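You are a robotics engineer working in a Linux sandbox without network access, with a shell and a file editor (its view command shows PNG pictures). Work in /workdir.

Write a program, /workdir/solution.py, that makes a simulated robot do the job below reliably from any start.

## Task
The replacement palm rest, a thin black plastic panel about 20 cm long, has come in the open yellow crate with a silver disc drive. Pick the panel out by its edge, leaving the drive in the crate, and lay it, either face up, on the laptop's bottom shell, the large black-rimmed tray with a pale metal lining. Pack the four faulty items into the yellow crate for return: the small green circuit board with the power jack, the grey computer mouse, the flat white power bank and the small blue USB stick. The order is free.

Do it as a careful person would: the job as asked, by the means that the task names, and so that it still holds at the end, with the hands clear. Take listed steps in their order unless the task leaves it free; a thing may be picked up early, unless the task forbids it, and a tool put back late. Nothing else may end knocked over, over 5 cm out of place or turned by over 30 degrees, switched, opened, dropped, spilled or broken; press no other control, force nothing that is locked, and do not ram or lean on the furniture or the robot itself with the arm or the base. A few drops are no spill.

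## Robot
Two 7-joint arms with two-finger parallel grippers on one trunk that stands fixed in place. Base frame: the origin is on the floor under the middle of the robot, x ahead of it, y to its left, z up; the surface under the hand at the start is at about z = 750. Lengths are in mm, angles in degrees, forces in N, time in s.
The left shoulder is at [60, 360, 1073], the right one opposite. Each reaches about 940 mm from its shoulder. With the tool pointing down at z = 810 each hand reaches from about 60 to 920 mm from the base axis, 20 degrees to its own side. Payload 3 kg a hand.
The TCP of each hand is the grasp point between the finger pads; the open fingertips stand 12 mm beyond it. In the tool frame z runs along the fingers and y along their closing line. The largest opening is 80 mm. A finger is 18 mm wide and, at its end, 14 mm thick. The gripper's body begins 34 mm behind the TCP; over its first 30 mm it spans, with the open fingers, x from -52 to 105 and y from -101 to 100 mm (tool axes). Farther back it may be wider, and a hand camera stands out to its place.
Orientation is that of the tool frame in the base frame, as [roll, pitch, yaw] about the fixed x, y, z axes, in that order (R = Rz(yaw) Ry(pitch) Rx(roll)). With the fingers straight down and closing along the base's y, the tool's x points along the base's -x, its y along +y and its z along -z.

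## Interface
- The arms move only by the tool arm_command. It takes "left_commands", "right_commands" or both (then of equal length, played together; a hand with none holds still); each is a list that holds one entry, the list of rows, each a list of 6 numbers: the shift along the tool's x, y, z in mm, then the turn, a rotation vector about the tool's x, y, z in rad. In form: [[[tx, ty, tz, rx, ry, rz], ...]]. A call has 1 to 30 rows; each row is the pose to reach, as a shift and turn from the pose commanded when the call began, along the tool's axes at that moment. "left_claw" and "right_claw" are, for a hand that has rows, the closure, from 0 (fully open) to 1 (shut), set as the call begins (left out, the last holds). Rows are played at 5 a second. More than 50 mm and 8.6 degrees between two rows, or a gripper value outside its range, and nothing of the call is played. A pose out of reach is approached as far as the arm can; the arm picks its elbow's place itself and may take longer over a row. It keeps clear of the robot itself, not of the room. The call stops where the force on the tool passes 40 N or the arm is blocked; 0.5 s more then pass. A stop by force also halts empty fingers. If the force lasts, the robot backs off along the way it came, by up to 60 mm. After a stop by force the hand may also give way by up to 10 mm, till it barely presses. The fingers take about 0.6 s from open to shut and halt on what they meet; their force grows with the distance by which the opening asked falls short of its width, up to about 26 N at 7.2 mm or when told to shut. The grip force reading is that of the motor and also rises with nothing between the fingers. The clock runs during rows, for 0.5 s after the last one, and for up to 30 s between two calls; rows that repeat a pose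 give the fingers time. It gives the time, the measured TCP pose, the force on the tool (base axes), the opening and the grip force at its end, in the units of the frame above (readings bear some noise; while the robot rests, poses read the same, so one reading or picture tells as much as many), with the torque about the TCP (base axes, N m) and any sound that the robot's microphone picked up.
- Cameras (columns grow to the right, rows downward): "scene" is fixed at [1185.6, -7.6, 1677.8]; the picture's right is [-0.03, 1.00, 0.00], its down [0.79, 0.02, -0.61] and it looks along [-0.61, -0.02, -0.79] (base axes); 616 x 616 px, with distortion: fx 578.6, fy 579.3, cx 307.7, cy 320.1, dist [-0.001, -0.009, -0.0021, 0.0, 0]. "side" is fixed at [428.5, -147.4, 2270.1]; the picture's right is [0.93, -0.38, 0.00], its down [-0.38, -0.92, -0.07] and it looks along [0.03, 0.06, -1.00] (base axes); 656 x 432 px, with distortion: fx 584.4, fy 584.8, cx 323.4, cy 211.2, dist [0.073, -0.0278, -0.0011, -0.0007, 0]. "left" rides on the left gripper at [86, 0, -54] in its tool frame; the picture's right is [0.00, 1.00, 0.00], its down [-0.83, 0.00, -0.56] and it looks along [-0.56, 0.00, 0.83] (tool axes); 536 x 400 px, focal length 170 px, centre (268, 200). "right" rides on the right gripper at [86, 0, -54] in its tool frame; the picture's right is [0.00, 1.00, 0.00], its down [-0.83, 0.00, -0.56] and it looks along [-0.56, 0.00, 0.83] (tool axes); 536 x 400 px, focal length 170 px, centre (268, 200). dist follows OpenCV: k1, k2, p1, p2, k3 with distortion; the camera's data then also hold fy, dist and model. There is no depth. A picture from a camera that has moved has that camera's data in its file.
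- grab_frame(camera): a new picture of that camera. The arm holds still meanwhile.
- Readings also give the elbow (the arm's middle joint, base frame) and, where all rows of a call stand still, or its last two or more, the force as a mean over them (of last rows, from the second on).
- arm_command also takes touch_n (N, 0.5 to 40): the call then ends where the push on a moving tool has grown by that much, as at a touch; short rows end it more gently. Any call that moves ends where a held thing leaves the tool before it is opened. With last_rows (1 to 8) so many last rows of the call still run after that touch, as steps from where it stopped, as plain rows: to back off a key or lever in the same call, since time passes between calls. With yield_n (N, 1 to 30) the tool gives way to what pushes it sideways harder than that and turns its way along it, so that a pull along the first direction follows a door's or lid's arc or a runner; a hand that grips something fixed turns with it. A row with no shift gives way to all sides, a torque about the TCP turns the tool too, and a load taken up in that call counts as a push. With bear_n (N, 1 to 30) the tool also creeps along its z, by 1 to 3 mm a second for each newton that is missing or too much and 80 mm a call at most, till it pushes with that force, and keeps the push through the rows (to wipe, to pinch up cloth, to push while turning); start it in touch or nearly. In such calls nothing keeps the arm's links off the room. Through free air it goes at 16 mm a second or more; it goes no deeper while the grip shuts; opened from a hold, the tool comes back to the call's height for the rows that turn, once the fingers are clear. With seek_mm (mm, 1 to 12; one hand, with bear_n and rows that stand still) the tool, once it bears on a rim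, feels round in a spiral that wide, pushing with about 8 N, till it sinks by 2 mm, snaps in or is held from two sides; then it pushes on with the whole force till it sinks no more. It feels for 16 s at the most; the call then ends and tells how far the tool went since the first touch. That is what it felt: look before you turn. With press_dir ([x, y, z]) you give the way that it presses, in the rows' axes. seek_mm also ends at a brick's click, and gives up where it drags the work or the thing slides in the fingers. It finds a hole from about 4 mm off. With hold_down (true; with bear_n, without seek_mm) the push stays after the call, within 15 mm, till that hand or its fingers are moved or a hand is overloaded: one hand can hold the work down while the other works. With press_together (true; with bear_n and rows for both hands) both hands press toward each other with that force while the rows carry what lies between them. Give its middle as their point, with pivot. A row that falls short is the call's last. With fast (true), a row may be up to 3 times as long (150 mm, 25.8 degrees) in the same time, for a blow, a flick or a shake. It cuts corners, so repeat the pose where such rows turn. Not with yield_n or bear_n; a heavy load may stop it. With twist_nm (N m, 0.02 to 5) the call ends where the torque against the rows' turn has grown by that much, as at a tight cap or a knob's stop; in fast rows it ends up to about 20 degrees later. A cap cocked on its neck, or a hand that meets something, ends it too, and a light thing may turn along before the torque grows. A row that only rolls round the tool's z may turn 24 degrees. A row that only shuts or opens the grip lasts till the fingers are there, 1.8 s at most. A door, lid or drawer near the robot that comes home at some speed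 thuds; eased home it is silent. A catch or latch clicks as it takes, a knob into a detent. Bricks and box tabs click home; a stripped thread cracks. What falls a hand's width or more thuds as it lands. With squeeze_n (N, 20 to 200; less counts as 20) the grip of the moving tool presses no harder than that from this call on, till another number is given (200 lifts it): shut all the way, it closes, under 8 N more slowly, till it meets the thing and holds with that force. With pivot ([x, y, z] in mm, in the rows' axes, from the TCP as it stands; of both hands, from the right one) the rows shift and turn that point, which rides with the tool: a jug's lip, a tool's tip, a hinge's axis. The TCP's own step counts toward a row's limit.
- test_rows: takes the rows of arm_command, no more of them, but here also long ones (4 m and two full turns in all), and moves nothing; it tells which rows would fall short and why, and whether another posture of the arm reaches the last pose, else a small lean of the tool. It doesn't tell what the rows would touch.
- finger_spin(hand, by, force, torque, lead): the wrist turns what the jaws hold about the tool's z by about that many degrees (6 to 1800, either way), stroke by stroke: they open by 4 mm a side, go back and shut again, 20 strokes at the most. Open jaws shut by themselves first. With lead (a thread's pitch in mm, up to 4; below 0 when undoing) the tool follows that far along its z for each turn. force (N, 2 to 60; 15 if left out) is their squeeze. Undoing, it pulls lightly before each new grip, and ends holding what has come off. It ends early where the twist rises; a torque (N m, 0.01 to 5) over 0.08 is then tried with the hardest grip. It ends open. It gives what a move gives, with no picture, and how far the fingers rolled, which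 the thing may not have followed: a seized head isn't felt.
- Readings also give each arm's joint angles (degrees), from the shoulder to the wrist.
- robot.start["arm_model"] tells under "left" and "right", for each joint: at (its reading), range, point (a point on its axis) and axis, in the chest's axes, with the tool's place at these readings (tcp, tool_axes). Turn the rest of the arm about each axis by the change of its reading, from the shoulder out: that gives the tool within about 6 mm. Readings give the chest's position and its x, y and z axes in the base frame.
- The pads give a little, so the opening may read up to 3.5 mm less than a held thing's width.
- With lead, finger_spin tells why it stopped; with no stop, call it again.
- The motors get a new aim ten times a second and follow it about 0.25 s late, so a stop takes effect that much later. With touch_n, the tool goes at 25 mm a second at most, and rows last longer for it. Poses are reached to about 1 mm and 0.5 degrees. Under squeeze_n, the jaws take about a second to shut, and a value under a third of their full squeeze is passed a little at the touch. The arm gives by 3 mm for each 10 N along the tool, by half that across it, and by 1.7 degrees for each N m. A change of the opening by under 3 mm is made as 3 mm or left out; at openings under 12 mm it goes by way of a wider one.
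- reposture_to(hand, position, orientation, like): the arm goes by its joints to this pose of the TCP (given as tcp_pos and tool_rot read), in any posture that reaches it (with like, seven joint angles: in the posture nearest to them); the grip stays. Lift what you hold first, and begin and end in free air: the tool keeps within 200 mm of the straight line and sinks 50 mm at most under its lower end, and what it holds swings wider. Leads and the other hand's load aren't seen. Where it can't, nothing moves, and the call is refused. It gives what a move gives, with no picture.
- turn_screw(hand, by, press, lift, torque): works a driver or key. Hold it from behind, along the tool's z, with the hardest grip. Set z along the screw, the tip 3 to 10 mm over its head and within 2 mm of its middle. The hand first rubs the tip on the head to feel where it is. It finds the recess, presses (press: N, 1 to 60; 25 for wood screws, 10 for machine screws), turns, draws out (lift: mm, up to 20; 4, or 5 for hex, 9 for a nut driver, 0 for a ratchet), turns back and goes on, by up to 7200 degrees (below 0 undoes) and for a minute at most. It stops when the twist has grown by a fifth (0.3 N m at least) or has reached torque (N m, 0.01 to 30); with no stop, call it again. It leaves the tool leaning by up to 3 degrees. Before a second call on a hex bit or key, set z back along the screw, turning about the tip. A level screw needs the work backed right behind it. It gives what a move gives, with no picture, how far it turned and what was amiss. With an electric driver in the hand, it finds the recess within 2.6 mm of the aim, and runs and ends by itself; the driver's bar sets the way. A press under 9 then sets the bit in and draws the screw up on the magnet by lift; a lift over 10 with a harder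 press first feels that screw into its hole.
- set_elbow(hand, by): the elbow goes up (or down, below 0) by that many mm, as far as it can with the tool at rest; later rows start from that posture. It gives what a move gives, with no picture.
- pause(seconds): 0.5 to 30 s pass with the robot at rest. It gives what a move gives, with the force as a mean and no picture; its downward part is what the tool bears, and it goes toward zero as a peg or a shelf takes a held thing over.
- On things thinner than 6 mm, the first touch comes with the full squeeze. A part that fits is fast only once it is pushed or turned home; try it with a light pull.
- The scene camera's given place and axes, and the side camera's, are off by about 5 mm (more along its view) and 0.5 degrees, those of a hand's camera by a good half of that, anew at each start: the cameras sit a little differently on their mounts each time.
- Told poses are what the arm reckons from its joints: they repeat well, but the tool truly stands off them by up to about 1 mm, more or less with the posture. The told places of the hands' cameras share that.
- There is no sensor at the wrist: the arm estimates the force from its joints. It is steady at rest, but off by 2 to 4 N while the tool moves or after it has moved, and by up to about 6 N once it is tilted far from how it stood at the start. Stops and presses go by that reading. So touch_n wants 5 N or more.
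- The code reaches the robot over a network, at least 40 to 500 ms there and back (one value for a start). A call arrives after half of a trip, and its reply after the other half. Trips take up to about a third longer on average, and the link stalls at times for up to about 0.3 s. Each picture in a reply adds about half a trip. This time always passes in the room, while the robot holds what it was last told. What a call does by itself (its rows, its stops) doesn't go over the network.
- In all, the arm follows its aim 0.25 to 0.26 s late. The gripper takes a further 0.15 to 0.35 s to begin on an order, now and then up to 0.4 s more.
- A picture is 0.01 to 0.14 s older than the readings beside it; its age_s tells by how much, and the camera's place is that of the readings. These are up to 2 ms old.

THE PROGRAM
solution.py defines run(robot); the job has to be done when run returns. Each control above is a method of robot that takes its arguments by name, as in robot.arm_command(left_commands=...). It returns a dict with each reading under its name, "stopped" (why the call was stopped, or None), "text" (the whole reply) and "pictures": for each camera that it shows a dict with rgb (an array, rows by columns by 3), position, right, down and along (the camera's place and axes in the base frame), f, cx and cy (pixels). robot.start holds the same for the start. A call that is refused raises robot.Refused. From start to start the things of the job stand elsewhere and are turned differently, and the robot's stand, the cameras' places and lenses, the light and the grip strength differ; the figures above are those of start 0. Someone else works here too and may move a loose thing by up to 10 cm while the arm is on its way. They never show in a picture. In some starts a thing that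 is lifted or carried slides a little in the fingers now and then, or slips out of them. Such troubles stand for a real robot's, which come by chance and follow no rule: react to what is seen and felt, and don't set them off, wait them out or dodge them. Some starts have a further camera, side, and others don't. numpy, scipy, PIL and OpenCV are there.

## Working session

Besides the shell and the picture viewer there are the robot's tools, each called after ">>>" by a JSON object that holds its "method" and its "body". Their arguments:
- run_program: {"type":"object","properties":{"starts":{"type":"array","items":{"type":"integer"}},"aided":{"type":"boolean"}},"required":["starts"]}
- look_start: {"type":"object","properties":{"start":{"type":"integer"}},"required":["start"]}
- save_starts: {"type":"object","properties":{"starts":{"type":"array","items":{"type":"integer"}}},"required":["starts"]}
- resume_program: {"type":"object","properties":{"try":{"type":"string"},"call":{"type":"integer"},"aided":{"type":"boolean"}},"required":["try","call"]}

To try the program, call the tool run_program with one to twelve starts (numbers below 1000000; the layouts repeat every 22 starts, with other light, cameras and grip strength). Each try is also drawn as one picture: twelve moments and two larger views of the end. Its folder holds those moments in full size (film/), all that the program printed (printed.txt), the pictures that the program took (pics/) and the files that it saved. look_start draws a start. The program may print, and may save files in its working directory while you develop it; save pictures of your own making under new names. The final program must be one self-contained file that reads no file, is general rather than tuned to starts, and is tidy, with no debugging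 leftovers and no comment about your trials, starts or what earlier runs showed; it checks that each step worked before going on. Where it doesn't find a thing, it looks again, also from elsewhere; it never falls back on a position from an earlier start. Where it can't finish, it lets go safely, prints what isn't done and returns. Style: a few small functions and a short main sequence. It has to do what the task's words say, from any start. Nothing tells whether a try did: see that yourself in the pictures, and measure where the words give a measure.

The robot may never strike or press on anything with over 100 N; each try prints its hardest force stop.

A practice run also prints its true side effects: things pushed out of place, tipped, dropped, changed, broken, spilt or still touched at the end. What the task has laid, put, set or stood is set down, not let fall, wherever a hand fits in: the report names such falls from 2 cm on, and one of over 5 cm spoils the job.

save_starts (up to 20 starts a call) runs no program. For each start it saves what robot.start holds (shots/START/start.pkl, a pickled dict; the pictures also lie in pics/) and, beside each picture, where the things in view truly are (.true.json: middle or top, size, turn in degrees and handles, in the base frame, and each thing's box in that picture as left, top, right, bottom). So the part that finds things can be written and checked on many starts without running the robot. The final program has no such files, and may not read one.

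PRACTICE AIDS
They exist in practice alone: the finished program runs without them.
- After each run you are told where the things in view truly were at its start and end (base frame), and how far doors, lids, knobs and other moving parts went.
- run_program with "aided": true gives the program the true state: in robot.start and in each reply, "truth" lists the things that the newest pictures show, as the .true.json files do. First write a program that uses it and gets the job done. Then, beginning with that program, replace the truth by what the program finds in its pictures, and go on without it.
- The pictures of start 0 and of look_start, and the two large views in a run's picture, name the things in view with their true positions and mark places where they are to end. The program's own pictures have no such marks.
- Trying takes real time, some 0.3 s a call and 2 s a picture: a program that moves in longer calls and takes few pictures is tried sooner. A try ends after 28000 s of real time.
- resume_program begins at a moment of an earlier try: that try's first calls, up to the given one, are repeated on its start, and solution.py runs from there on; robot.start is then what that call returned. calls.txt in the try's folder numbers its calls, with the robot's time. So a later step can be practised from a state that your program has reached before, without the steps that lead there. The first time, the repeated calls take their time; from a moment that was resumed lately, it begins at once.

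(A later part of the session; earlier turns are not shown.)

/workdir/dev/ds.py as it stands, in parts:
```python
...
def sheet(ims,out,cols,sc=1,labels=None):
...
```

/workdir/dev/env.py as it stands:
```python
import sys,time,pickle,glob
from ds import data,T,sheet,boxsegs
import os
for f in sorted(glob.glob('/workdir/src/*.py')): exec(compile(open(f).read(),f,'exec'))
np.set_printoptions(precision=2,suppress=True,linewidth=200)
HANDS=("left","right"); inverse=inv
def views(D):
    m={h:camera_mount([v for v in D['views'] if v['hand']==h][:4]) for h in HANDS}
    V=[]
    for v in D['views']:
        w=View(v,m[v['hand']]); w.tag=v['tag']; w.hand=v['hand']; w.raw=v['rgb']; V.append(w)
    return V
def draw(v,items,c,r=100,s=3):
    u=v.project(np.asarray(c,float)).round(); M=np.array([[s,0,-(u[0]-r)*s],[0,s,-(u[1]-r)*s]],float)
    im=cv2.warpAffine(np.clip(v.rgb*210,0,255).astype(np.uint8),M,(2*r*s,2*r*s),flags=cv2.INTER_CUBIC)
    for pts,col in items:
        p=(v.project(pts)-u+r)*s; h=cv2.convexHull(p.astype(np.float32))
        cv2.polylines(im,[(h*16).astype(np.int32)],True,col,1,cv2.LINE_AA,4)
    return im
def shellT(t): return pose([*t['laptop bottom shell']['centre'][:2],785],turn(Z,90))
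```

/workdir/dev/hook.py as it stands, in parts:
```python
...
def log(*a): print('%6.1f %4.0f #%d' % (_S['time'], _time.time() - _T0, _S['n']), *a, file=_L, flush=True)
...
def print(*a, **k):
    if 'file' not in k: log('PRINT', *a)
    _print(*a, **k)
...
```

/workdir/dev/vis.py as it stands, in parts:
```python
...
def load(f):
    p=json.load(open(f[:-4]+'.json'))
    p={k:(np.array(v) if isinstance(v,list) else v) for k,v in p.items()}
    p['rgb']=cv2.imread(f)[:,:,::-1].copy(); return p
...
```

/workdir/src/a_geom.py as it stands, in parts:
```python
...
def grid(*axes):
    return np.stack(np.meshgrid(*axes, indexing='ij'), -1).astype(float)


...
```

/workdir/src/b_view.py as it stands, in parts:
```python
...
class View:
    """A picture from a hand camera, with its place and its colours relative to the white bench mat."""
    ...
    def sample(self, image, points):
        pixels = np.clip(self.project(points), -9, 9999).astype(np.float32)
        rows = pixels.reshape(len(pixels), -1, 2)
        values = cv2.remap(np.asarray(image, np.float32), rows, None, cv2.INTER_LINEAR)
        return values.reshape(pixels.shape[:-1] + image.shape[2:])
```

```bash
cd /workdir; dev/lg 019_start0 | sed -n '305,325p;376,392p;420,436p' | cut -c1-150; cat runs/019_start0/printed.txt | tail -5
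```

```text
 661.8 752 #275 find_shape ('USB stick', ([553.7, 191.5, 16. ]), 0.81, ([561, 195, 754], 17, 0), 'pic', 71)
 661.8 754 #275 best_ways (260, 42, ((14.2), 13.6, 'left', False))
 666.5 759 #276 arm l 3 [557. 193.1 979.7] [-180. -15. -164.] w 80.0 F [-0.6, 1.7, 1.7] q [ -5 10 22 120 5 64 30] 
 669.3 762 #277 arm l 8 [556.8 191.6 790.3] [-180. -15. -164.] w 80.0 F [-1.2, 1.4, 0.6] q [ -3 31 20 122 -4 41 34] 
 672.8 766 #279 arm l 6 [556.8 192. 790.4] [-180. -15. -164.] w 48.1 F [-1, 1.3, 0.9] q [ -3 31 20 122 -4 41 34] 
 674.8 768 #280 arm l 3 [556.5 192.2 767.1] [-180. -15. -164.] w 48.1 F [-0.6, 0.5, 1.6] q [ -2 34 19 121 -4 40 34] 
 677.5 772 #281 arm l 6 [556.5 192.3 766.6] [-180. -15. -164.] w 17.3 F [-0.8, 0.8, 1.8] q [ -2 34 19 121 -4 39 34] 
 677.5 772 #281 INHAND usb stick [-7.7 0.4 9.9] tilt 0
 680.5 776 #282 arm l 10 [555.5 192.1 979.8] [-180. -15. -164.] w 17.3 F [-0.5, 0.8, -0.5] q [ -6 9 23 120 5 64 30] 
 680.5 776 #282 pick ('left', ([-1.2, 0. , 16.7]), (15.0))
 680.5 777 #282 best_ways (20, 20, ((14.1), 12.9, 'left', False))
 681.9 778 #283 arm l 1 [ 556.8 192.4 1010.3] [-180. -15. -164.] w 17.3 F [-0.5, 0.9, -0.7] q [ -6 7 23 118 6 68 30] 
 683.8 781 #284 truth moved usb stick [562, 194, 999] -> [552, 169, 754] -12.0 0
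 683.8 781 #284 arm l 21 [ 542.8 159.4 1010.1] [180. -15. 162.] w 0.0 F [-1, 3.5, 0.6] q [ -3 9 26 115 -3 72 6] row 5 (left hand): the held thing left
 683.8 781 #284 PRINT Setback: the left arm was stopped: row 5 (left hand): the held thing left the tool; the commanded pose is now the measured one
 686.4 784 #285 arm l 6 [ 542.8 159.3 1010. ] [-180. -15. 162.] w 16.0 F [-0.5, 3.3, 0.8] q [ -3 9 26 115 -3 72 6] 
 688.2 786 #286 arm l 4 [ 550.5 156.6 1039. ] [-180. -15. 162.] w 16.0 F [-0.5, 0.9, 0.3] q [ -3 8 26 111 -2 76 6] 
 691.0 789 #287 arm l 6 [ 550.4 156.7 1039.2] [-180. -15. 162.] w 80.0 F [-0.4, 1, 0.4] q [ -3 8 26 111 -2 76 6] 
 692.7 792 #288 arm l 3 [549.8 190.9 990.2] [ 180. -20. -180.] w 80.0 F [0.1, 1.1, 0.4] q [ -5 12 23 114 2 74 18] 
 692.7 794 #289 find_shape ('USB stick', ([542.7, 169.7, 168. ]), 0.82, ([552, 169, 754], -12, 0), 'pic', 73)
 692.7 795 #289 best_ways (260, 29, ((25.7), 23.6, 'left', False))
 806.1 977 #329 best_ways (90, 19, ((22.0), 19.8, 'left', False))
 815.5 988 #330 arm l 24 [569.7 333.8 978.6] [180. 12. 17.] w 80.0 F [0.7, 0, 1.5] q [ -16 6 18 123 2 62 -162] 
 818.1 991 #331 arm l 8 [569.5 335.5 798.2] [180. 12. 17.] w 80.0 F [-0.4, 0.2, -0.8] q [ -16 28 18 126 -7 39 -157] 
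 821.2 998 #333 arm l 5 [569.4 335.3 765.5] [-180. 12. 17.] w 80.0 F [0.5, 0, -0.5] q [ -16 32 16 125 -9 36 -156] 
 823.8 1004 #334 arm l 6 [569.3 335.4 765.8] [-180. 12. 17.] w 67.8 F [-0.2, 0.1, 0.1] q [ -16 32 16 125 -9 36 -156] 
 823.8 1004 #334 INHAND power bank [-13.9 -0.3 10.9] tilt 0
 826.8 1012 #335 truth moved power bank [554, 331, 758] -> [557, 332, 758] -73.0 0
 826.8 1012 #335 arm l 10 [570.2 335.9 980. ] [180. 12. 17.] w 57.8 F [-1.8, 1.2, 0.2] q [ -20 7 22 123 2 62 -162] row 10 (left hand): the held thing 
 826.8 1012 #335 PRINT Setback: the left arm was stopped: row 10 (left hand): the held thing left the tool; the commanded pose is now the measured one
 828.2 1014 #336 arm l 1 [570.1 335.4 979.9] [180. 12. 17.] w 0.0 F [-1, 0.3, 0.9] q [ -20 7 22 123 2 62 -162] 
 833.6 1023 #337 arm l 14 [569.3 335.6 869.5] [180. 12. 17.] w 0.0 F [-0.9, 0.9, 0.3] q [ -19 18 21 127 -3 48 -159] 
 838.6 1031 #338 arm l 13 [569.8 335.5 780. ] [180. 12. 17.] w 0.0 F [-1.5, -0.5, 1.5] q [ -17 30 18 126 -8 38 -156] row 13 (left hand) TOUCH
 840.0 1033 #339 arm l 2 [569.7 335.4 779.9] [-180. 12. 17.] w 0.0 F [-0.9, 0.2, 2] q [ -16 30 17 126 -9 38 -155] row 2 (left hand) TOUCH
 842.8 1036 #340 arm l 6 [569.7 335.4 780. ] [-180. 12. 17.] w 16.0 F [-0.8, -0.3, 1.7] q [ -16 30 17 125 -9 38 -156] 
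 844.6 1038 #341 arm l 4 [575.3 336.9 808.6] [-180. 12. 17.] w 16.0 F [-0.9, -0.3, 1.2] q [ -17 27 19 125 -8 41 -156] 
 847.1 1041 #342 arm l 7 [ 574.4 337.4 1030.1] [-180. 12. 17.] w 16.0 F [-0.9, 0.8, -1.4] q [ -21 3 23 119 2 69 -162] 
 850.1 1046 #343 arm l 6 [ 574.3 337.1 1030.6] [-180. 12. 17.] w 80.0 F [-0.6, 0.5, -0.8] q [ -21 3 23 119 2 69 -162] 
 910.8 1148 #365 best_ways (270, 33, ((24.7), 14.2, 'right', False))
 916.3 1156 #366 arm r 10 [ 453.7 -451.4 980.1] [-180. -15. -114.] w 80.0 F [0.6, -0.1, -0.5] q [ -4 -15 -4 149 -20 52 -61] 
 918.8 1158 #367 arm r 7 [ 454.1 -450.3 819.9] [ 180. -15. -114.] w 80.0 F [0.1, 1, 0.1] q [ -5 10 -6 151 -32 26 -48] 
 922.7 1164 #369 arm r 7 [ 453.9 -451.4 765.9] [-180. -15. -114.] w 80.0 F [1.8, 1.3, 0.2] q [ -4 20 -9 148 -38 18 -41] 
 925.3 1168 #370 arm r 6 [ 453.7 -451.6 765.8] [-180. -15. -114.] w 61.6 F [1.7, 1.2, 0.6] q [ -4 20 -9 148 -38 18 -41] 
 925.3 1168 #370 INHAND computer mouse [-4.2 -0.2 -4.4] tilt 0
 927.8 1172 #371 truth moved computer mouse [456, -447, 769] -> [438, -517, 769] 7.0 0
 927.8 1172 #371 arm r 10 [ 454.5 -450.8 925.4] [-180. -15. -114.] w 22.2 F [2.6, -0.2, -0.9] q [ -4 -8 -4 151 -23 43 -57] row 8 (right hand): the hel
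 927.8 1172 #371 PRINT Setback: the right arm was stopped: row 8 (right hand): the held thing left the tool; the commanded pose is now the measured on
 929.3 1174 #372 arm r 2 [ 454.3 -450.8 980.2] [-180. -15. -114.] w 0.0 F [2.5, -0.4, -2.4] q [ -4 -15 -4 149 -20 52 -61] 
 930.5 1176 #373 arm r 1 [ 454.4 -450.7 980.1] [-180. -15. -114.] w 0.0 F [2.7, -0.6, -2] q [ -4 -15 -4 149 -20 52 -61] 
 936.0 1181 #374 arm r 14 [ 453.5 -450.6 869.3] [-180. -15. -114.] w 0.0 F [1.2, -1.1, -0.3] q [ -5 1 -5 152 -27 34 -53] 
 941.1 1187 #375 arm r 13 [ 453.4 -451.5 766.5] [ 180. -15. -114.] w 0.0 F [1.1, 1.3, -0.8] q [ -4 20 -9 148 -37 19 -42] 
 943.7 1191 #376 arm r 6 [ 453.3 -451.7 765.9] [ 180. -15. -114.] w 16.0 F [0.7, 0.7, -1.3] q [ -4 20 -9 148 -38 19 -42] 
 945.6 1194 #377 arm r 4 [ 456.6 -444.8 795.2] [ 180. -15. -114.] w 16.0 F [1, 0.5, -1.6] q [ -4 15 -7 150 -34 23 -45] 
 948.1 1196 #378 arm r 7 [ 457.2 -443.9 1029.9] [ 180. -15. -114.] w 16.0 F [1.4, 1.4, -2.3] q [ -3 -19 -3 145 -17 60 -63] 
 950.9 1200 #379 arm r 6 [ 457.2 -443.8 1029.9] [ 180. -15. -114.] w 79.6 F [1.3, 1.9, -1.7] q [ -3 -19 -3 145 -17 60 -63] 
Setback: the panel is not seen on the shell
Setback: the left arm was stopped: stopped in row 5 (left hand): the held thing left the tool; the commanded pose is now the measured one
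Setback: the left arm was stopped: stopped in row 10 (left hand): the held thing left the tool; the commanded pose is now the measured one
Setback: the right arm was stopped: stopped in row 8 (right hand): the held thing left the tool; the commanded pose is now the measured one
sim 1005 s, real 1285 s
```

```bash
cd /workdir; python3 - <<'E'
import json,glob,numpy as np
for s in range(22):
    f=sorted(glob.glob(f'shots/{s}/pics/*scene*.true.json'))[0]
    t={x['name']:x for x in json.load(open(f))['things']}
    p,d,c=t['palm rest'],t['disc drive'],t['parts bin']; b=t.get('disc drive eject button',{}).get('centre'); 
    print(s,'panel',p['centre'],p['yaw'],p['tilt'],'drive',d['centre'],d['yaw'],d['tilt'],'btn',b,'crate',c['centre'],c['yaw'],'shell',t['laptop bottom shell']['centre'][:2])
E
for s in 0 5 6 16; do ls runs/019_start$s/pics/*.png | tr '\n' ' ' | sed 's/runs[^ ]*pics.//g'; echo; done
```

```text
0 panel [460.0, -50.0, 881.0] 180.0 0 drive [456.0, -58.0, 890.0] -173.0 0 btn [477.0, -123.0, 890.0] crate [524.0, -16.0, 812.0] -130.0 shell [831.0, -17.0]
1 panel [361.0, 10.0, 836.0] -170.0 48 drive [328.0, 157.0, 756.0] -162.0 0 btn None crate [400.0, -101.0, 812.0] -71.0 shell [731.0, 33.0]
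2 panel [360.0, -50.0, 881.0] -180.0 0 drive [356.0, -58.0, 890.0] -173.0 0 btn None crate [394.0, -112.0, 812.0] 118.0 shell [731.0, -17.0]
3 panel [460.0, 50.0, 881.0] -180.0 0 drive [456.0, 42.0, 890.0] -173.0 0 btn [477.0, -23.0, 890.0] crate [518.0, -41.0, 812.0] -4.0 shell [831.0, 83.0]
4 panel [360.0, -50.0, 881.0] 180.0 0 drive [356.0, -58.0, 890.0] -173.0 0 btn None crate [440.0, -77.0, 812.0] -163.0 shell [731.0, -17.0]
5 panel [360.0, -50.0, 881.0] -180.0 0 drive [356.0, -58.0, 890.0] -173.0 0 btn None crate [406.0, -104.0, 812.0] 35.0 shell [731.0, -17.0]
6 panel [410.0, 0.0, 881.0] 180.0 0 drive [406.0, -8.0, 890.0] -173.0 0 btn [427.0, -73.0, 890.0] crate [454.0, 16.0, 812.0] -99.0 shell [781.0, 33.0]
7 panel [310.0, -50.0, 881.0] -180.0 0 drive [306.0, -58.0, 890.0] -173.0 0 btn None crate [298.0, -131.0, 812.0] -2.0 shell [681.0, -17.0]
8 panel [360.0, -50.0, 881.0] -180.0 0 drive [356.0, -58.0, 890.0] -173.0 0 btn None crate [400.0, -120.0, 812.0] 43.0 shell [731.0, -17.0]
9 panel [460.0, -50.0, 881.0] -180.0 0 drive [456.0, -58.0, 890.0] -173.0 0 btn None crate [445.0, -106.0, 812.0] -177.0 shell [831.0, -17.0]
000_left.png 000_right.png 000_scene.png 000_side.png 005_left.png 007_left.png 011_left.png 017_right.png 019_right.png 023_right.png 026_right.png 029_right.png 032_right.png 038_left.png 041_left.png 044_left.png 076_right.png 078_right.png 082_right.png 086_right.png 088_right.png 093_left.png 097_left.png 099_left.png 102_left.png 109_left.png 114_left.png 118_right.png 123_left.png 128_right.png 133_left.png 137_right.png 141_right.png 144_right.png 146_right.png 151_left.png 154_left.png 156_left.png 159_left.png 168_left.png 172_left.png 177_right.png 181_left.png 186_right.png 190_left.png 195_right.png 198_right.png 200_right.png 204_right.png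 209_left.png 212_left.png 215_left.png 217_left.png 233_left.png 237_right.png 242_left.png 246_right.png 251_left.png 255_right.png 258_right.png 261_right.png 263_right.png 268_left.png 271_left.png 273_left.png 275_left.png 289_left.png 294_right.png 298_left.png 302_right.png 306_left.png 311_right.png 315_right.png 317_right.png 322_left.png 325_left.png 336_left.png 340_left.png 347_left.png 353_left.png 356_left.png 362_right.png 368_right.png 375_right.png 379_left.png 382_left.png 396_left.png 399_left.png 406_left.png 413_left.png 417_right.png 421_right.png 434_right.png 437_right.png 444_right.png 451_right.png 
000_left.png 000_right.png 000_scene.png 000_side.png 006_left.png 008_left.png 012_left.png 018_right.png 020_right.png 024_right.png 027_right.png 030_right.png 033_right.png 039_left.png 042_left.png 045_left.png 074_left.png 129_left.png 132_left.png 141_left.png 144_left.png 148_left.png 150_left.png 152_left.png 161_left.png 164_left.png 170_right.png 178_right.png 185_right.png 189_left.png 196_right.png 203_right.png 210_right.png 212_right.png 215_right.png 222_right.png 230_right.png 
000_left.png 000_right.png 000_scene.png 000_side.png 006_left.png 008_left.png 012_left.png 017_right.png 020_right.png 023_right.png 026_right.png 029_right.png 032_right.png 037_left.png 041_left.png 043_left.png 077_right.png 080_right.png 083_right.png 088_left.png 091_left.png 093_left.png 096_left.png 106_left.png 111_left.png 116_right.png 120_left.png 125_right.png 130_left.png 134_right.png 139_left.png 142_left.png 146_left.png 148_left.png 150_left.png 156_right.png 174_right.png 176_right.png 179_right.png 181_right.png 186_right.png 191_left.png 194_left.png 202_left.png 209_left.png 211_left.png 217_right.png 223_right.png 230_right.png 234_left.png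 238_left.png 246_left.png 255_left.png 259_right.png 263_right.png 269_right.png 276_right.png 
000_left.png 000_right.png 000_scene.png 000_side.png 005_left.png 007_left.png 011_left.png 016_right.png 019_right.png 022_right.png 025_right.png 028_right.png 031_right.png 036_left.png 040_left.png 043_left.png 046_left.png 051_right.png 074_right.png 078_right.png 080_right.png 086_left.png 089_left.png 091_left.png 094_left.png 099_right.png 129_left.png 132_left.png 134_left.png 137_left.png 144_left.png 148_left.png 153_right.png 157_left.png 162_right.png 166_left.png 171_right.png 227_right.png 229_right.png 232_right.png 234_right.png 239_right.png 244_left.png 248_left.png 251_left.png 261_left.png 264_left.png 273_left.png 280_left.png 282_left.png 288_right.png 295_right.png 302_right.png 307_left.png 314_right.png 320_right.png 326_right.png 329_right.png 332_right.png 338_right.png 346_right.png Traceback (most recent call last):
  File "<stdin>", line 5, in <module>
KeyError: 'disc drive'
```

```bash
cd /workdir; cat dev/mont.py; python3 dev/mont.py lay 2 1.3 runs/019_start6/pics/106_left.png runs/019_start5/pics/074_left.png runs/019_start0/pics/109_left.png runs/019_start16/pics/144_left.png runs/019_start0/pics/168_left.png runs/019_start16/pics/227_right.png
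```

```text
import sys,cv2,numpy as np,glob
# usage: mont.py out cols scale files...
out,cols,sc=sys.argv[1],int(sys.argv[2]),float(sys.argv[3])
ims=[]
for f in sys.argv[4:]:
    im=cv2.imread(f); im=cv2.resize(im,None,fx=sc,fy=sc,interpolation=cv2.INTER_CUBIC if sc>1 else cv2.INTER_AREA)
    cv2.putText(im,f.split('/')[-1][:-4],(4,14),0,0.5,(0,0,255),1); ims.append(im)
H=max(i.shape[0] for i in ims);W=max(i.shape[1] for i in ims)
ims=[cv2.copyMakeBorder(i,0,H-i.shape[0],0,W-i.shape[1],0) for i in ims]
while len(ims)%cols: ims.append(ims[0]*0)
cv2.imwrite('/workdir/v/'+out+'.png',np.vstack([np.hstack(ims[i:i+cols]) for i in range(0,len(ims),cols)]))
```

View /workdir/v/lay.png

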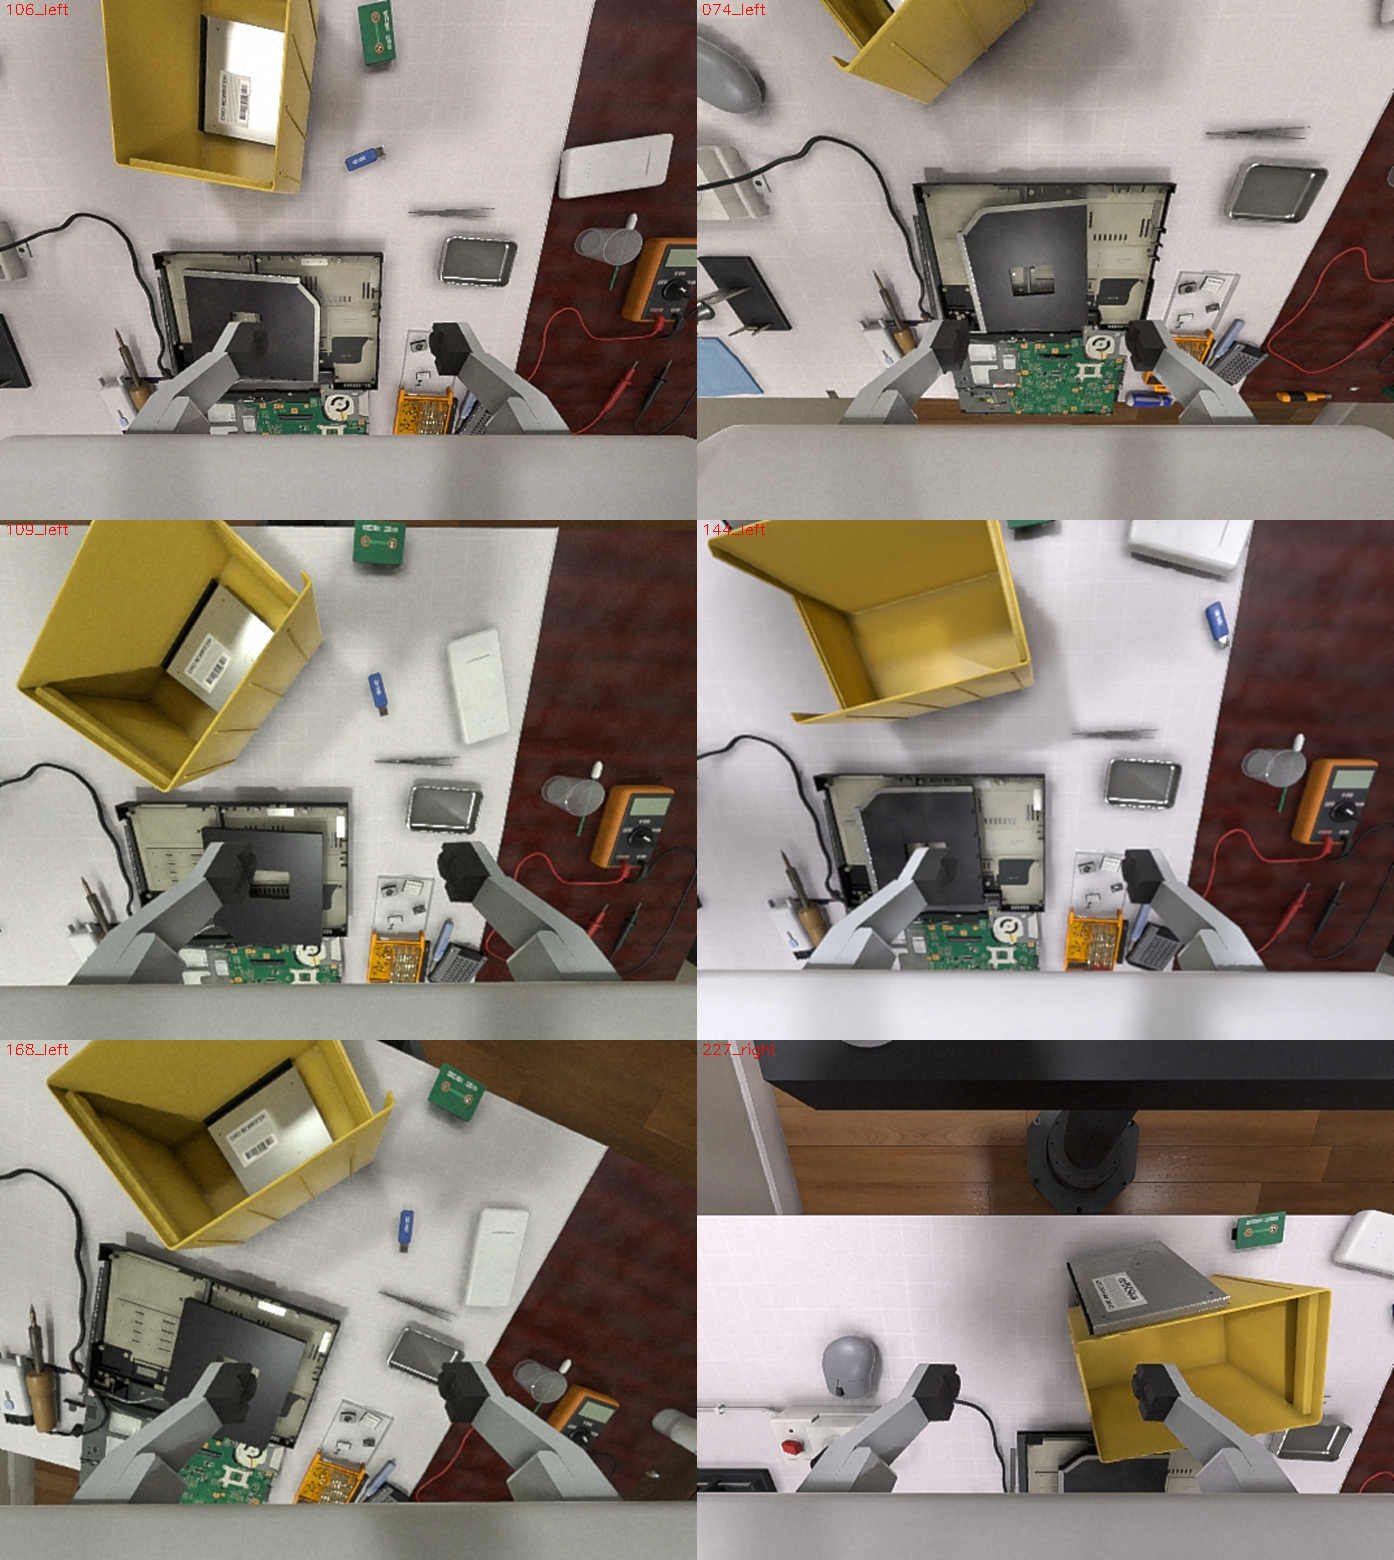

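```bash
cd /workdir; for s in 0 5 6 16; do dev/lg 019_start$s | grep -e "truth moved palm" -e "find_shape ('shell" | tail -4| cut -c1-150; echo; done; cat runs/019_start5/pics/074_left.json; echo; ls runs/019_start5/pics/ | grep true | head; python3 - <<'E'
import json,glob,numpy as np
for s in range(40):
    f=sorted(glob.glob(f'shots/{s}/pics/*scene*.true.json'))[0]
    t={x['name']:x for x in json.load(open(f))['things']}
    j=json.load(open(f.replace('.true','')))
    print(s,t['laptop bottom shell']['box'],t['laptop bottom shell']['centre'][:2],np.round(j['position']),round(j['f']) if 'f' in j else j.keys(), end=' | ')
    if s%2: print()
E
```

```text
 126.7 156 #47 truth moved palm rest [853, 28, 1051] -> [853, 27, 870] -90.0 150
 130.1 161 #48 truth moved palm rest [853, 27, 870] -> [857, 28, 831] -90.0 154
 136.7 170 #51 truth moved palm rest [857, 28, 830] -> [849, 28, 808] -91.0 163
 141.3 178 #52 truth moved palm rest [849, 28, 808] -> [853, 23, 785] -92.0 178

 118.7 142 #48 truth moved palm rest [736, -44, 878] -> [735, -44, 838] -90.0 39
 120.2 145 #49 truth moved palm rest [735, -44, 838] -> [738, -45, 835] -88.0 38
 124.1 151 #51 truth moved palm rest [737, -44, 834] -> [735, -39, 816] -85.0 24
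 127.9 154 #52 truth moved palm rest [735, -39, 816] -> [740, -42, 786] -85.0 0

 102.3 132 #48 truth moved palm rest [781, 15, 1056] -> [782, 15, 874] 178.0 30
 105.0 138 #49 truth moved palm rest [782, 15, 874] -> [783, 16, 829] 178.0 27
 108.4 143 #50 truth moved palm rest [783, 16, 829] -> [783, 7, 810] 179.0 19
 112.6 148 #51 truth moved palm rest [783, 7, 810] -> [781, 4, 786] 177.0 2

 199.9 239 #88 truth moved palm rest [780, -45, 1052] -> [780, -44, 878] -91.0 40
 202.8 243 #89 truth moved palm rest [780, -44, 878] -> [782, -44, 835] -90.0 38
 205.8 247 #90 truth moved palm rest [782, -44, 835] -> [782, -35, 819] -90.0 26
 209.5 252 #91 truth moved palm rest [782, -35, 819] -> [781, -40, 786] -89.0 0

{"position": [593.4, -14.0, 1070.7], "right": [0.0039, 1.0, 0.0015], "down": [0.9142, -0.0043, 0.4051], "along": [0.4051, -0.0002, -0.9142], "f": 170.0, "cx": 268.0, "cy": 200.0, "age_s": 0.029}
0 [196, 419, 424, 572] [831.0, -17.0] [1186.   -8. 1678.] 579 | 1 [174, 424, 410, 600] [731.0, 33.0] [1161.  107. 1721.] 645 | 
2 [136, 417, 395, 559] [731.0, -17.0] [1280.   38. 1479.] 600 | 3 [139, 418, 387, 610] [831.0, 83.0] [1165.  203. 1724.] 630 | 
4 [66, 423, 327, 593] [731.0, -17.0] [1238.  188. 1612.] 658 | 5 [224, 419, 476, 571] [731.0, -17.0] [1178.  -74. 1596.] 601 | 
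6 [89, 404, 330, 560] [781.0, 33.0] [1330.  279. 1546.] 574 | 7 [228, 404, 415, 521] [681.0, -17.0] [1201.  -50. 1760.] 555 | 
8 [151, 419, 381, 567] [731.0, -17.0] [1108.   35. 1665.] 588 | 9 [62, 428, 341, 625] [831.0, -17.0] [1310.  240. 1554.] 623 | 
10 [324, 347, 568, 572] [831.0, -17.0] [ 953. -403. 1753.] 597 | 11 [297, 359, 577, 568] [681.0, 33.0] [1047. -312. 1545.] 596 | 
12 [288, 393, 547, 571] [781.0, 33.0] [1236. -226. 1624.] 616 | 13 [65, 327, 225, 494] [731.0, -17.0] [ 717.  751. 1458.] 526 | 
14 [61, 380, 278, 542] [781.0, 33.0] [1406.  803. 1792.] 735 | 15 [189, 396, 424, 559] [731.0, -67.0] [1208. -114. 1674.] 638 | 
16 [108, 400, 359, 592] [781.0, -17.0] [1210.  242. 1578.] 558 | 17 [203, 388, 420, 564] [731.0, -67.0] [ 993. -136. 1788.] 567 | 
18 [187, 409, 404, 563] [781.0, -17.0] [1059.   -5. 1747.] 586 | 19 [67, 368, 304, 606] [881.0, 33.0] [1043.  526. 1692.] 623 | 
20 [70, 409, 317, 614] [781.0, -17.0] [1288.  669. 1802.] 797 | 21 [64, 386, 287, 541] [731.0, -67.0] [1223.  509. 1454.] 516 | 
22 [68, 410, 354, 640] [831.0, -17.0] [1221.  395. 1463.] 588 | 23 [385, 223, 549, 360] [731.0, 33.0] [ 436. -828. 1574.] 650 | 
24 [94, 423, 331, 597] [731.0, -17.0] [1309.  278. 1949.] 797 | 25 [172, 425, 410, 594] [831.0, 83.0] [1227.  126. 1680.] 622 | 
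26 [121, 406, 408, 571] [731.0, -17.0] [1328.   -6. 1477.] 678 | 27 [172, 420, 417, 605] [731.0, -17.0] [1122.   57. 1654.] 614 | 
28 [218, 384, 439, 535] [781.0, 33.0] [1275.  -76. 1624.] 570 | 29 [103, 400, 317, 560] [681.0, -17.0] [1191.  348. 1694.] 555 | 
30 [63, 408, 339, 601] [731.0, -17.0] [1228.  317. 1459.] 580 | 31 [192, 415, 408, 562] [831.0, -17.0] [1176.  -23. 1721.] 570 | 
32 [-4, 241, 192, 395] [831.0, -17.0] [ 383.  991. 1744.] 848 | 33 [118, 420, 400, 640] [681.0, 33.0] [1032.  203. 1575.] 598 | 
34 [64, 398, 315, 640] [781.0, 33.0] [ 992.  511. 1659.] 620 | 35 [38, 265, 210, 420] [731.0, -17.0] [ 504.  764. 1504.] 625 | 
36 [246, 368, 491, 540] [781.0, 33.0] [1279. -176. 1644.] 619 | 37 [65, 348, 260, 516] [731.0, -67.0] [1122.  855. 1865.] 741 | 
38 [13, 217, 227, 358] [781.0, -17.0] [  89. 1022. 1652.] 848 | 39 [60, 395, 279, 576] [731.0, -67.0] [1230.  533. 1963.] 736 | 
```

```bash
cd /workdir; for s in 0 5 6 16; do dev/lg 019_start$s | grep -e "find_shape ('USB" -e "find_shape ('circ" -e "find_shape ('power" -e "find_shape ('mouse" -e "find_shape ('drive" | awk 'NR>4' | cut -c1-130 | grep -v ", 0, ("; echo; done
```

```text
 72.6 86 #34 find_shape ('drive', ([455.4, -58.2, 6.8]), 0.94, ([456, -58, 890], -173, 0), 'pic', 12)
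 649.4 740 #271 find_shape ('drive', ([ 524.9, 2.1, -131. ]), 0.66, ([525, 3, 760], 139, 0), 'pic', 70)
 661.8 752 #275 find_shape ('USB stick', ([553.7, 191.5, 16. ]), 0.81, ([561, 195, 754], 17, 0), 'pic', 71)
 692.7 794 #289 find_shape ('USB stick', ([542.7, 169.7, 168. ]), 0.82, ([552, 169, 754], -12, 0), 'pic', 73)
 733.9 856 #305 find_shape ('USB stick', ([ 498.2, 49.4, -131. ]), 0.74, ([495, 44, 771], -130, 0), 'pic', 76)
 739.7 864 #307 find_shape ('circuit board', ([391.1, 186.9, 86. ]), 0.87, ([392, 188, 757], 86, 0), 'pic', 77)
 794.1 957 #325 find_shape ('circuit board', ([474.7, -4.9, -48. ]), 0.55, ([474, -8, 774], -41, 0), 'pic', 80)
 806.1 975 #329 find_shape ('power bank', ([552.9, 330.2, 17. ]), 0.84, ([554, 332, 758], -73, 0), 'pic', 81)
 856.1 1059 #345 find_shape ('power bank', ([557.4, 328.9, 16. ]), 0.86, ([558, 331, 758], -74, 0), 'pic', 83)
 899.8 1131 #361 find_shape ('power bank', ([ 524.7, -11.5, -131. ]), 0.96, ([529, -8, 790], -41, 5), 'pic', 86)
 910.8 1147 #365 find_shape ('mouse', ([ 455.6, -447.1, 66. ]), 0.79, ([456, -447, 769], -24, 0), 'pic', 87)
 954.0 1204 #381 find_shape ('mouse', ([ 437.6, -516.1, 98. ]), 0.79, ([438, -517, 769], 7, 0), 'pic', 89)
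 997.5 1275 #397 find_shape ('mouse', ([ 532.1, -6.2, -138. ]), 0.37, ([527, -13, 816], 139, 6), 'pic', 92)

 67.3 75 #35 find_shape ('drive', ([357.6, -57.5, 6.8]), 0.95, ([356, -58, 890], -173, 0), 'pic', 12)
 191.7 212 #104 find_shape ('USB stick', ([387.2, 268.8, 167. ]), 0.81, ([380, 269, 754], 168, 0), 'pic', 14)
 253.6 277 #132 find_shape ('USB stick', ([ 456.9, -151.7, 36.7]), 0.41, ([472, -139, 771], 34, 0), 'pic', 21)
 259.3 283 #134 find_shape ('circuit board', ([296.6, 130.4, 120. ]), 0.92, ([295, 130, 757], 120, 0), 'pic', 22)
 308.5 334 #152 find_shape ('circuit board', ([ 408. , -174.4, 32.7]), 0.51, ([403, -178, 774], 34, 0), 'pic', 25)
 318.2 342 #156 find_shape ('power bank', ([376.4, 356.6, 22. ]), 0.82, ([375, 356, 758], 112, 0), 'pic', 26)
 366.1 389 #174 find_shape ('power bank', ([ 409.1, -105.1, 33.7]), 0.75, ([403, -107, 782], 124, 7), 'pic', 29)
 370.3 392 #176 find_shape ('mouse', ([ 489.7, -401.3, 48. ]), 0.71, ([489, -402, 769], 143, 0), 'pic', 30)
 408.7 427 #192 find_shape ('mouse', ([ 406.1, -110.1, 34.7]), 0.16, ([398, -108, 809], 127, 6), 'pic', 33)

 58.8 72 #35 find_shape ('drive', ([406.5, -9.2, 6.8]), 0.95, ([406, -8, 890], -173, 0), 'pic', 12)
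 234.8 292 #115 find_shape ('drive', ([ 448.5, 28.8, -100.4]), 0.71, ([447, 30, 760], 170, 0), 'pic', 30)
 239.2 298 #117 find_shape ('USB stick', ([532.9, 166.3, 111. ]), 0.83, ([529, 174, 754], 112, 0), 'pic', 31)
 310.3 378 #153 find_shape ('USB stick', ([584., 136., 109.]), 0.8, ([579, 143, 754], 110, 0), 'pic', 38)
 343.5 419 #169 find_shape ('USB stick', ([409.5, 55.5, -97.4]), 0.83, ([410, 64, 771], 82, 0), 'pic', 41)
 347.4 424 #171 find_shape ('circuit board', ([388.8, 184.8, 9. ]), 0.93, ([387, 185, 757], 10, 0), 'pic', 42)
 387.4 484 #188 find_shape ('circuit board', ([410.7, -4.8, -10.4]), 0.83, ([411, -5, 774], -10, 0), 'pic', 45)
 396.2 494 #192 find_shape ('power bank', ([543., 528., 99.]), 0.97, ([541, 528, 758], -171, 0), 'pic', 46)
 437.4 550 #211 find_shape ('power bank', ([455.7, 3.4, -99.4]), 0.92, ([458, 21, 784], -9, 8), 'pic', 49)
 446.1 563 #215 find_shape ('mouse', ([ 406.9, -365.4, 107. ]), 0.74, ([405, -365, 769], 15, 0), 'pic', 50)
 481.9 610 #230 find_shape ('mouse', ([ 460.3, 20.3, -104.4]), 0.52, ([459, 20, 811], -11, 8), 'pic', 53)

 77.8 113 #40 find_shape ('drive', ([378.5, -52.1, 13. ]), 0.53, ([359, -56, 804], -167, 52), 'pic', 14)
 166.0 204 #77 find_shape ('drive', ([401.8, -48.3, 12.7]), 0.63, ([390, -50, 813], -167, 72), 'pic', 22)
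 366.2 392 #194 find_shape ('USB stick', ([ 867., -159., 90.]), 0.02, ([464, 383, 754], 28, 0), 'pic', 35)
 401.7 426 #211 find_shape ('USB stick', ([458., 380., 26.]), 0.83, ([464, 383, 754], 28, 0), 'pic', 40)
 425.0 448 #223 find_shape ('USB stick', ([471.9, 310.6, 38. ]), 0.78, ([477, 315, 754], 38, 0), 'pic', 42)
 464.3 496 #240 find_shape ('USB stick', ([532.8, -52.2, 13.5]), 0.81, ([525, -52, 758], -166, 0), 'pic', 45)
 470.3 500 #242 find_shape ('circuit board', ([339.8, 133. , 98. ]), 0.92, ([339, 133, 757], 98, 0), 'pic', 46)
 519.1 546 #260 find_shape ('circuit board', ([525.8, -44.1, 13.5]), 0.31, ([542, -39, 767], -164, 13), 'pic', 49)
 530.2 557 #265 find_shape ('power bank', ([358.5, 325.3, 77. ]), 0.88, ([360, 326, 758], 168, 0), 'pic', 50)
 572.8 596 #283 find_shape ('power bank', ([499. , 8.4, 13.5]), 0.55, ([497, 8, 772], 103, 9), 'pic', 53)
 576.8 602 #285 find_shape ('mouse', ([ 543., -450., 164.]), 0.72, ([543, -450, 769], -105, 0), 'pic', 54)
 611.8 635 #301 find_shape ('mouse', ([501.7, 12.6, 18.5]), 0.15, ([490, 8, 800], -76, 9), 'pic', 57)
```

```bash
cd /workdir; python3 dev/mont.py crate 3 0.9 runs/019_start5/pics/{144_left,185_right,210_right,230_right}.png runs/019_start6/pics/{211_left,230_right,255_left,276_right}.png runs/019_start16/pics/{282_left,302_right,326_right,346_right}.png
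```

```text
(no output)
```

View /workdir/v/crate.png

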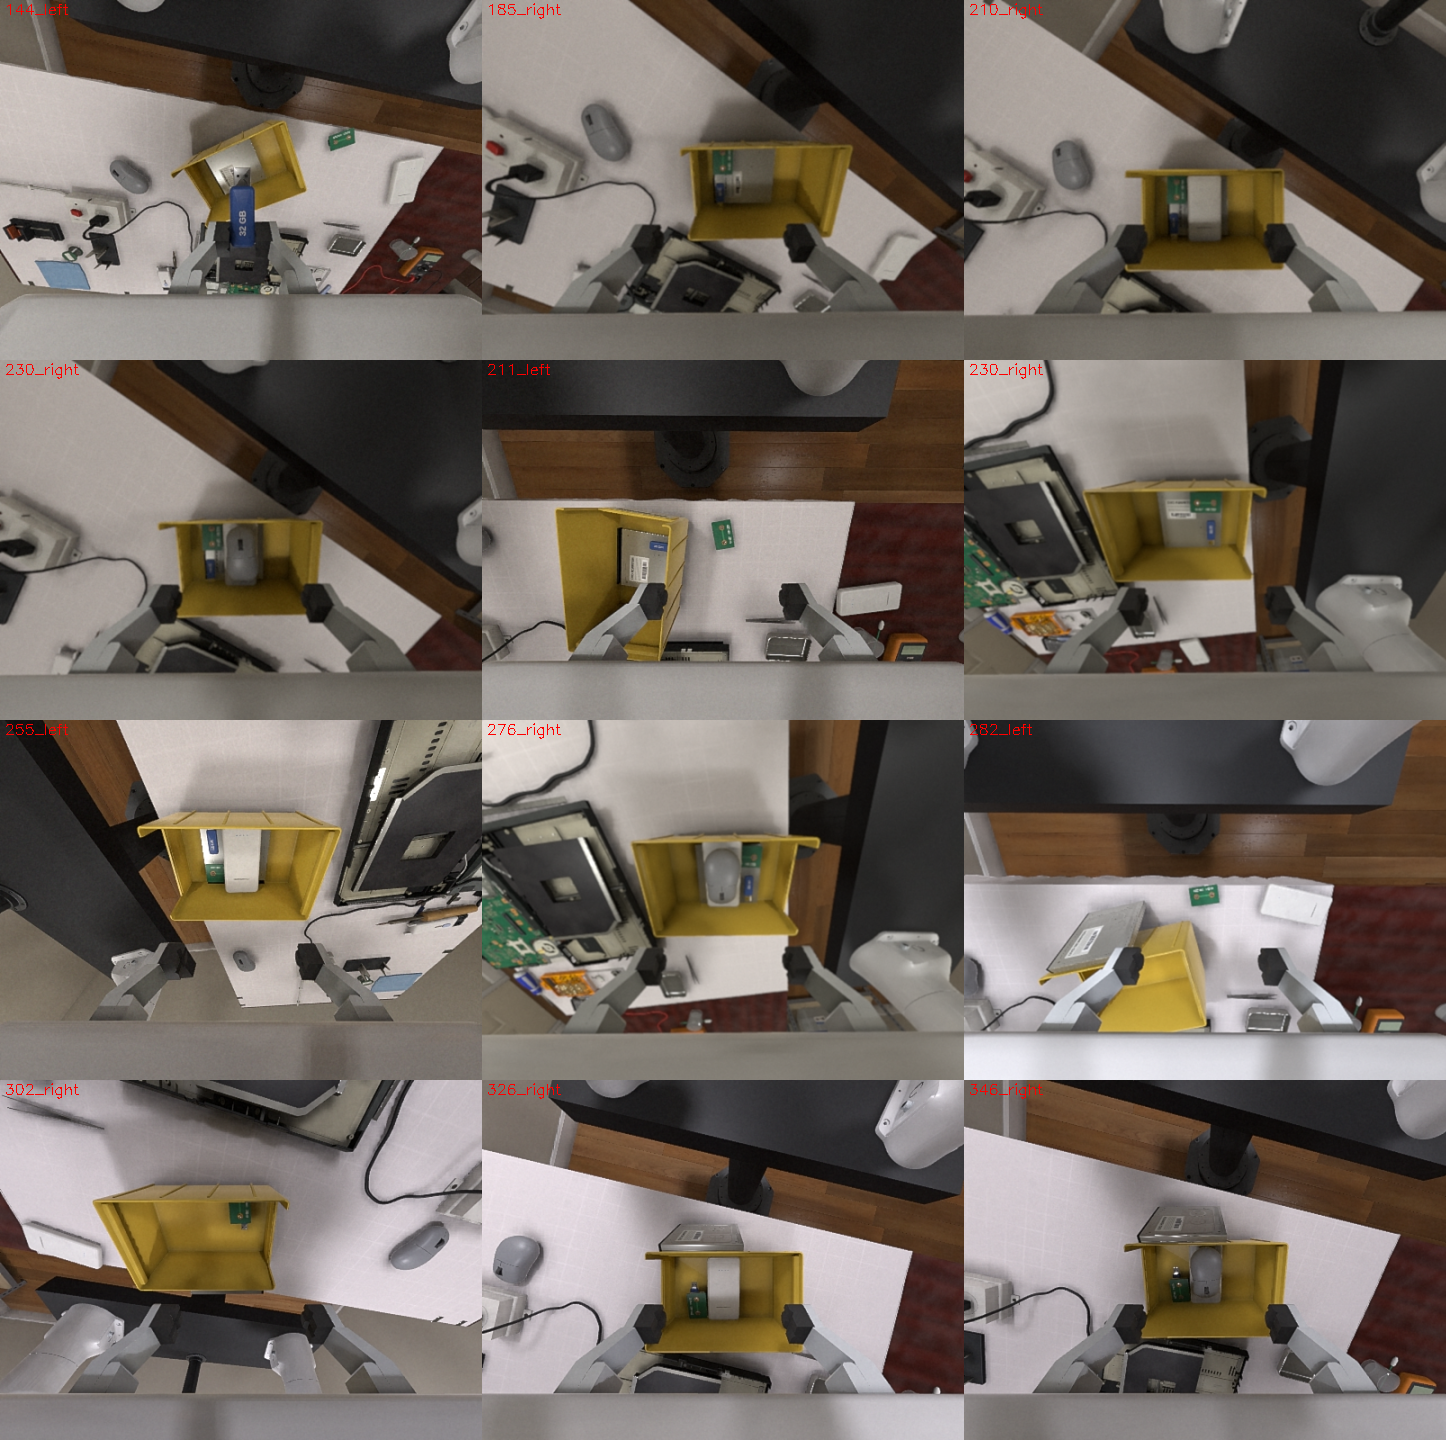

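```bash
cd /workdir/dev; cat > rv.py <<'E'
from env import *
import json,re
def rview(run,name,mount=None):
    j=json.load(open(f'/workdir/runs/{run}/pics/{name}.json')); j['rgb']=cv2.imread(f'/workdir/runs/{run}/pics/{name}.png')[:,:,::-1].copy()
    if mount is None:
        L=[l for l in open(f'/workdir/runs/{run}/log.txt') if 'camera_mount' in l]
        mount=np.array(re.findall(r'-?\d+\.\d*',L[int('right' in name)].split('camera_mount')[1]),float)
    v=View(j,mount); v.raw=j['rgb']; v.name=run+'/'+name; return v
E
cat > d.py <<'E'
from rv import *
ims=[]
for run,name,c in (('019_start5','074_left',(740,-20,780)),('019_start6','106_left',(781,33,780)),('019_start0','109_left',(831,-17,780)),('019_start16','144_left',(781,-17,780)),('019_start6','230_right',(781,33,780)),('019_start6','276_right',(781,33,780))):
    v=rview(run,name); cells=grid(np.arange(-150,150,1.25),np.arange(-200,200,1.25),[0])[:,:,0]+c
    rgb=v.sample(v.rgb,cells); L=v.sample(v.light,cells); gb=v.sample((v.rgb[...,1]-v.rgb[...,2])/v.light.clip(.1),cells)
    ims+=[np.clip(rgb*220,0,255),L*255,128+gb*800,255*v.sample((v.light<0.7)&(v.sat*v.light<0.08)&(cv2.GaussianBlur(v.rgb[...,1]-v.rgb[...,2],None,1)<0.015),cells)]
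sheet(ims,'d',4)
E
python3 d.py
```

```text
(no output)
```

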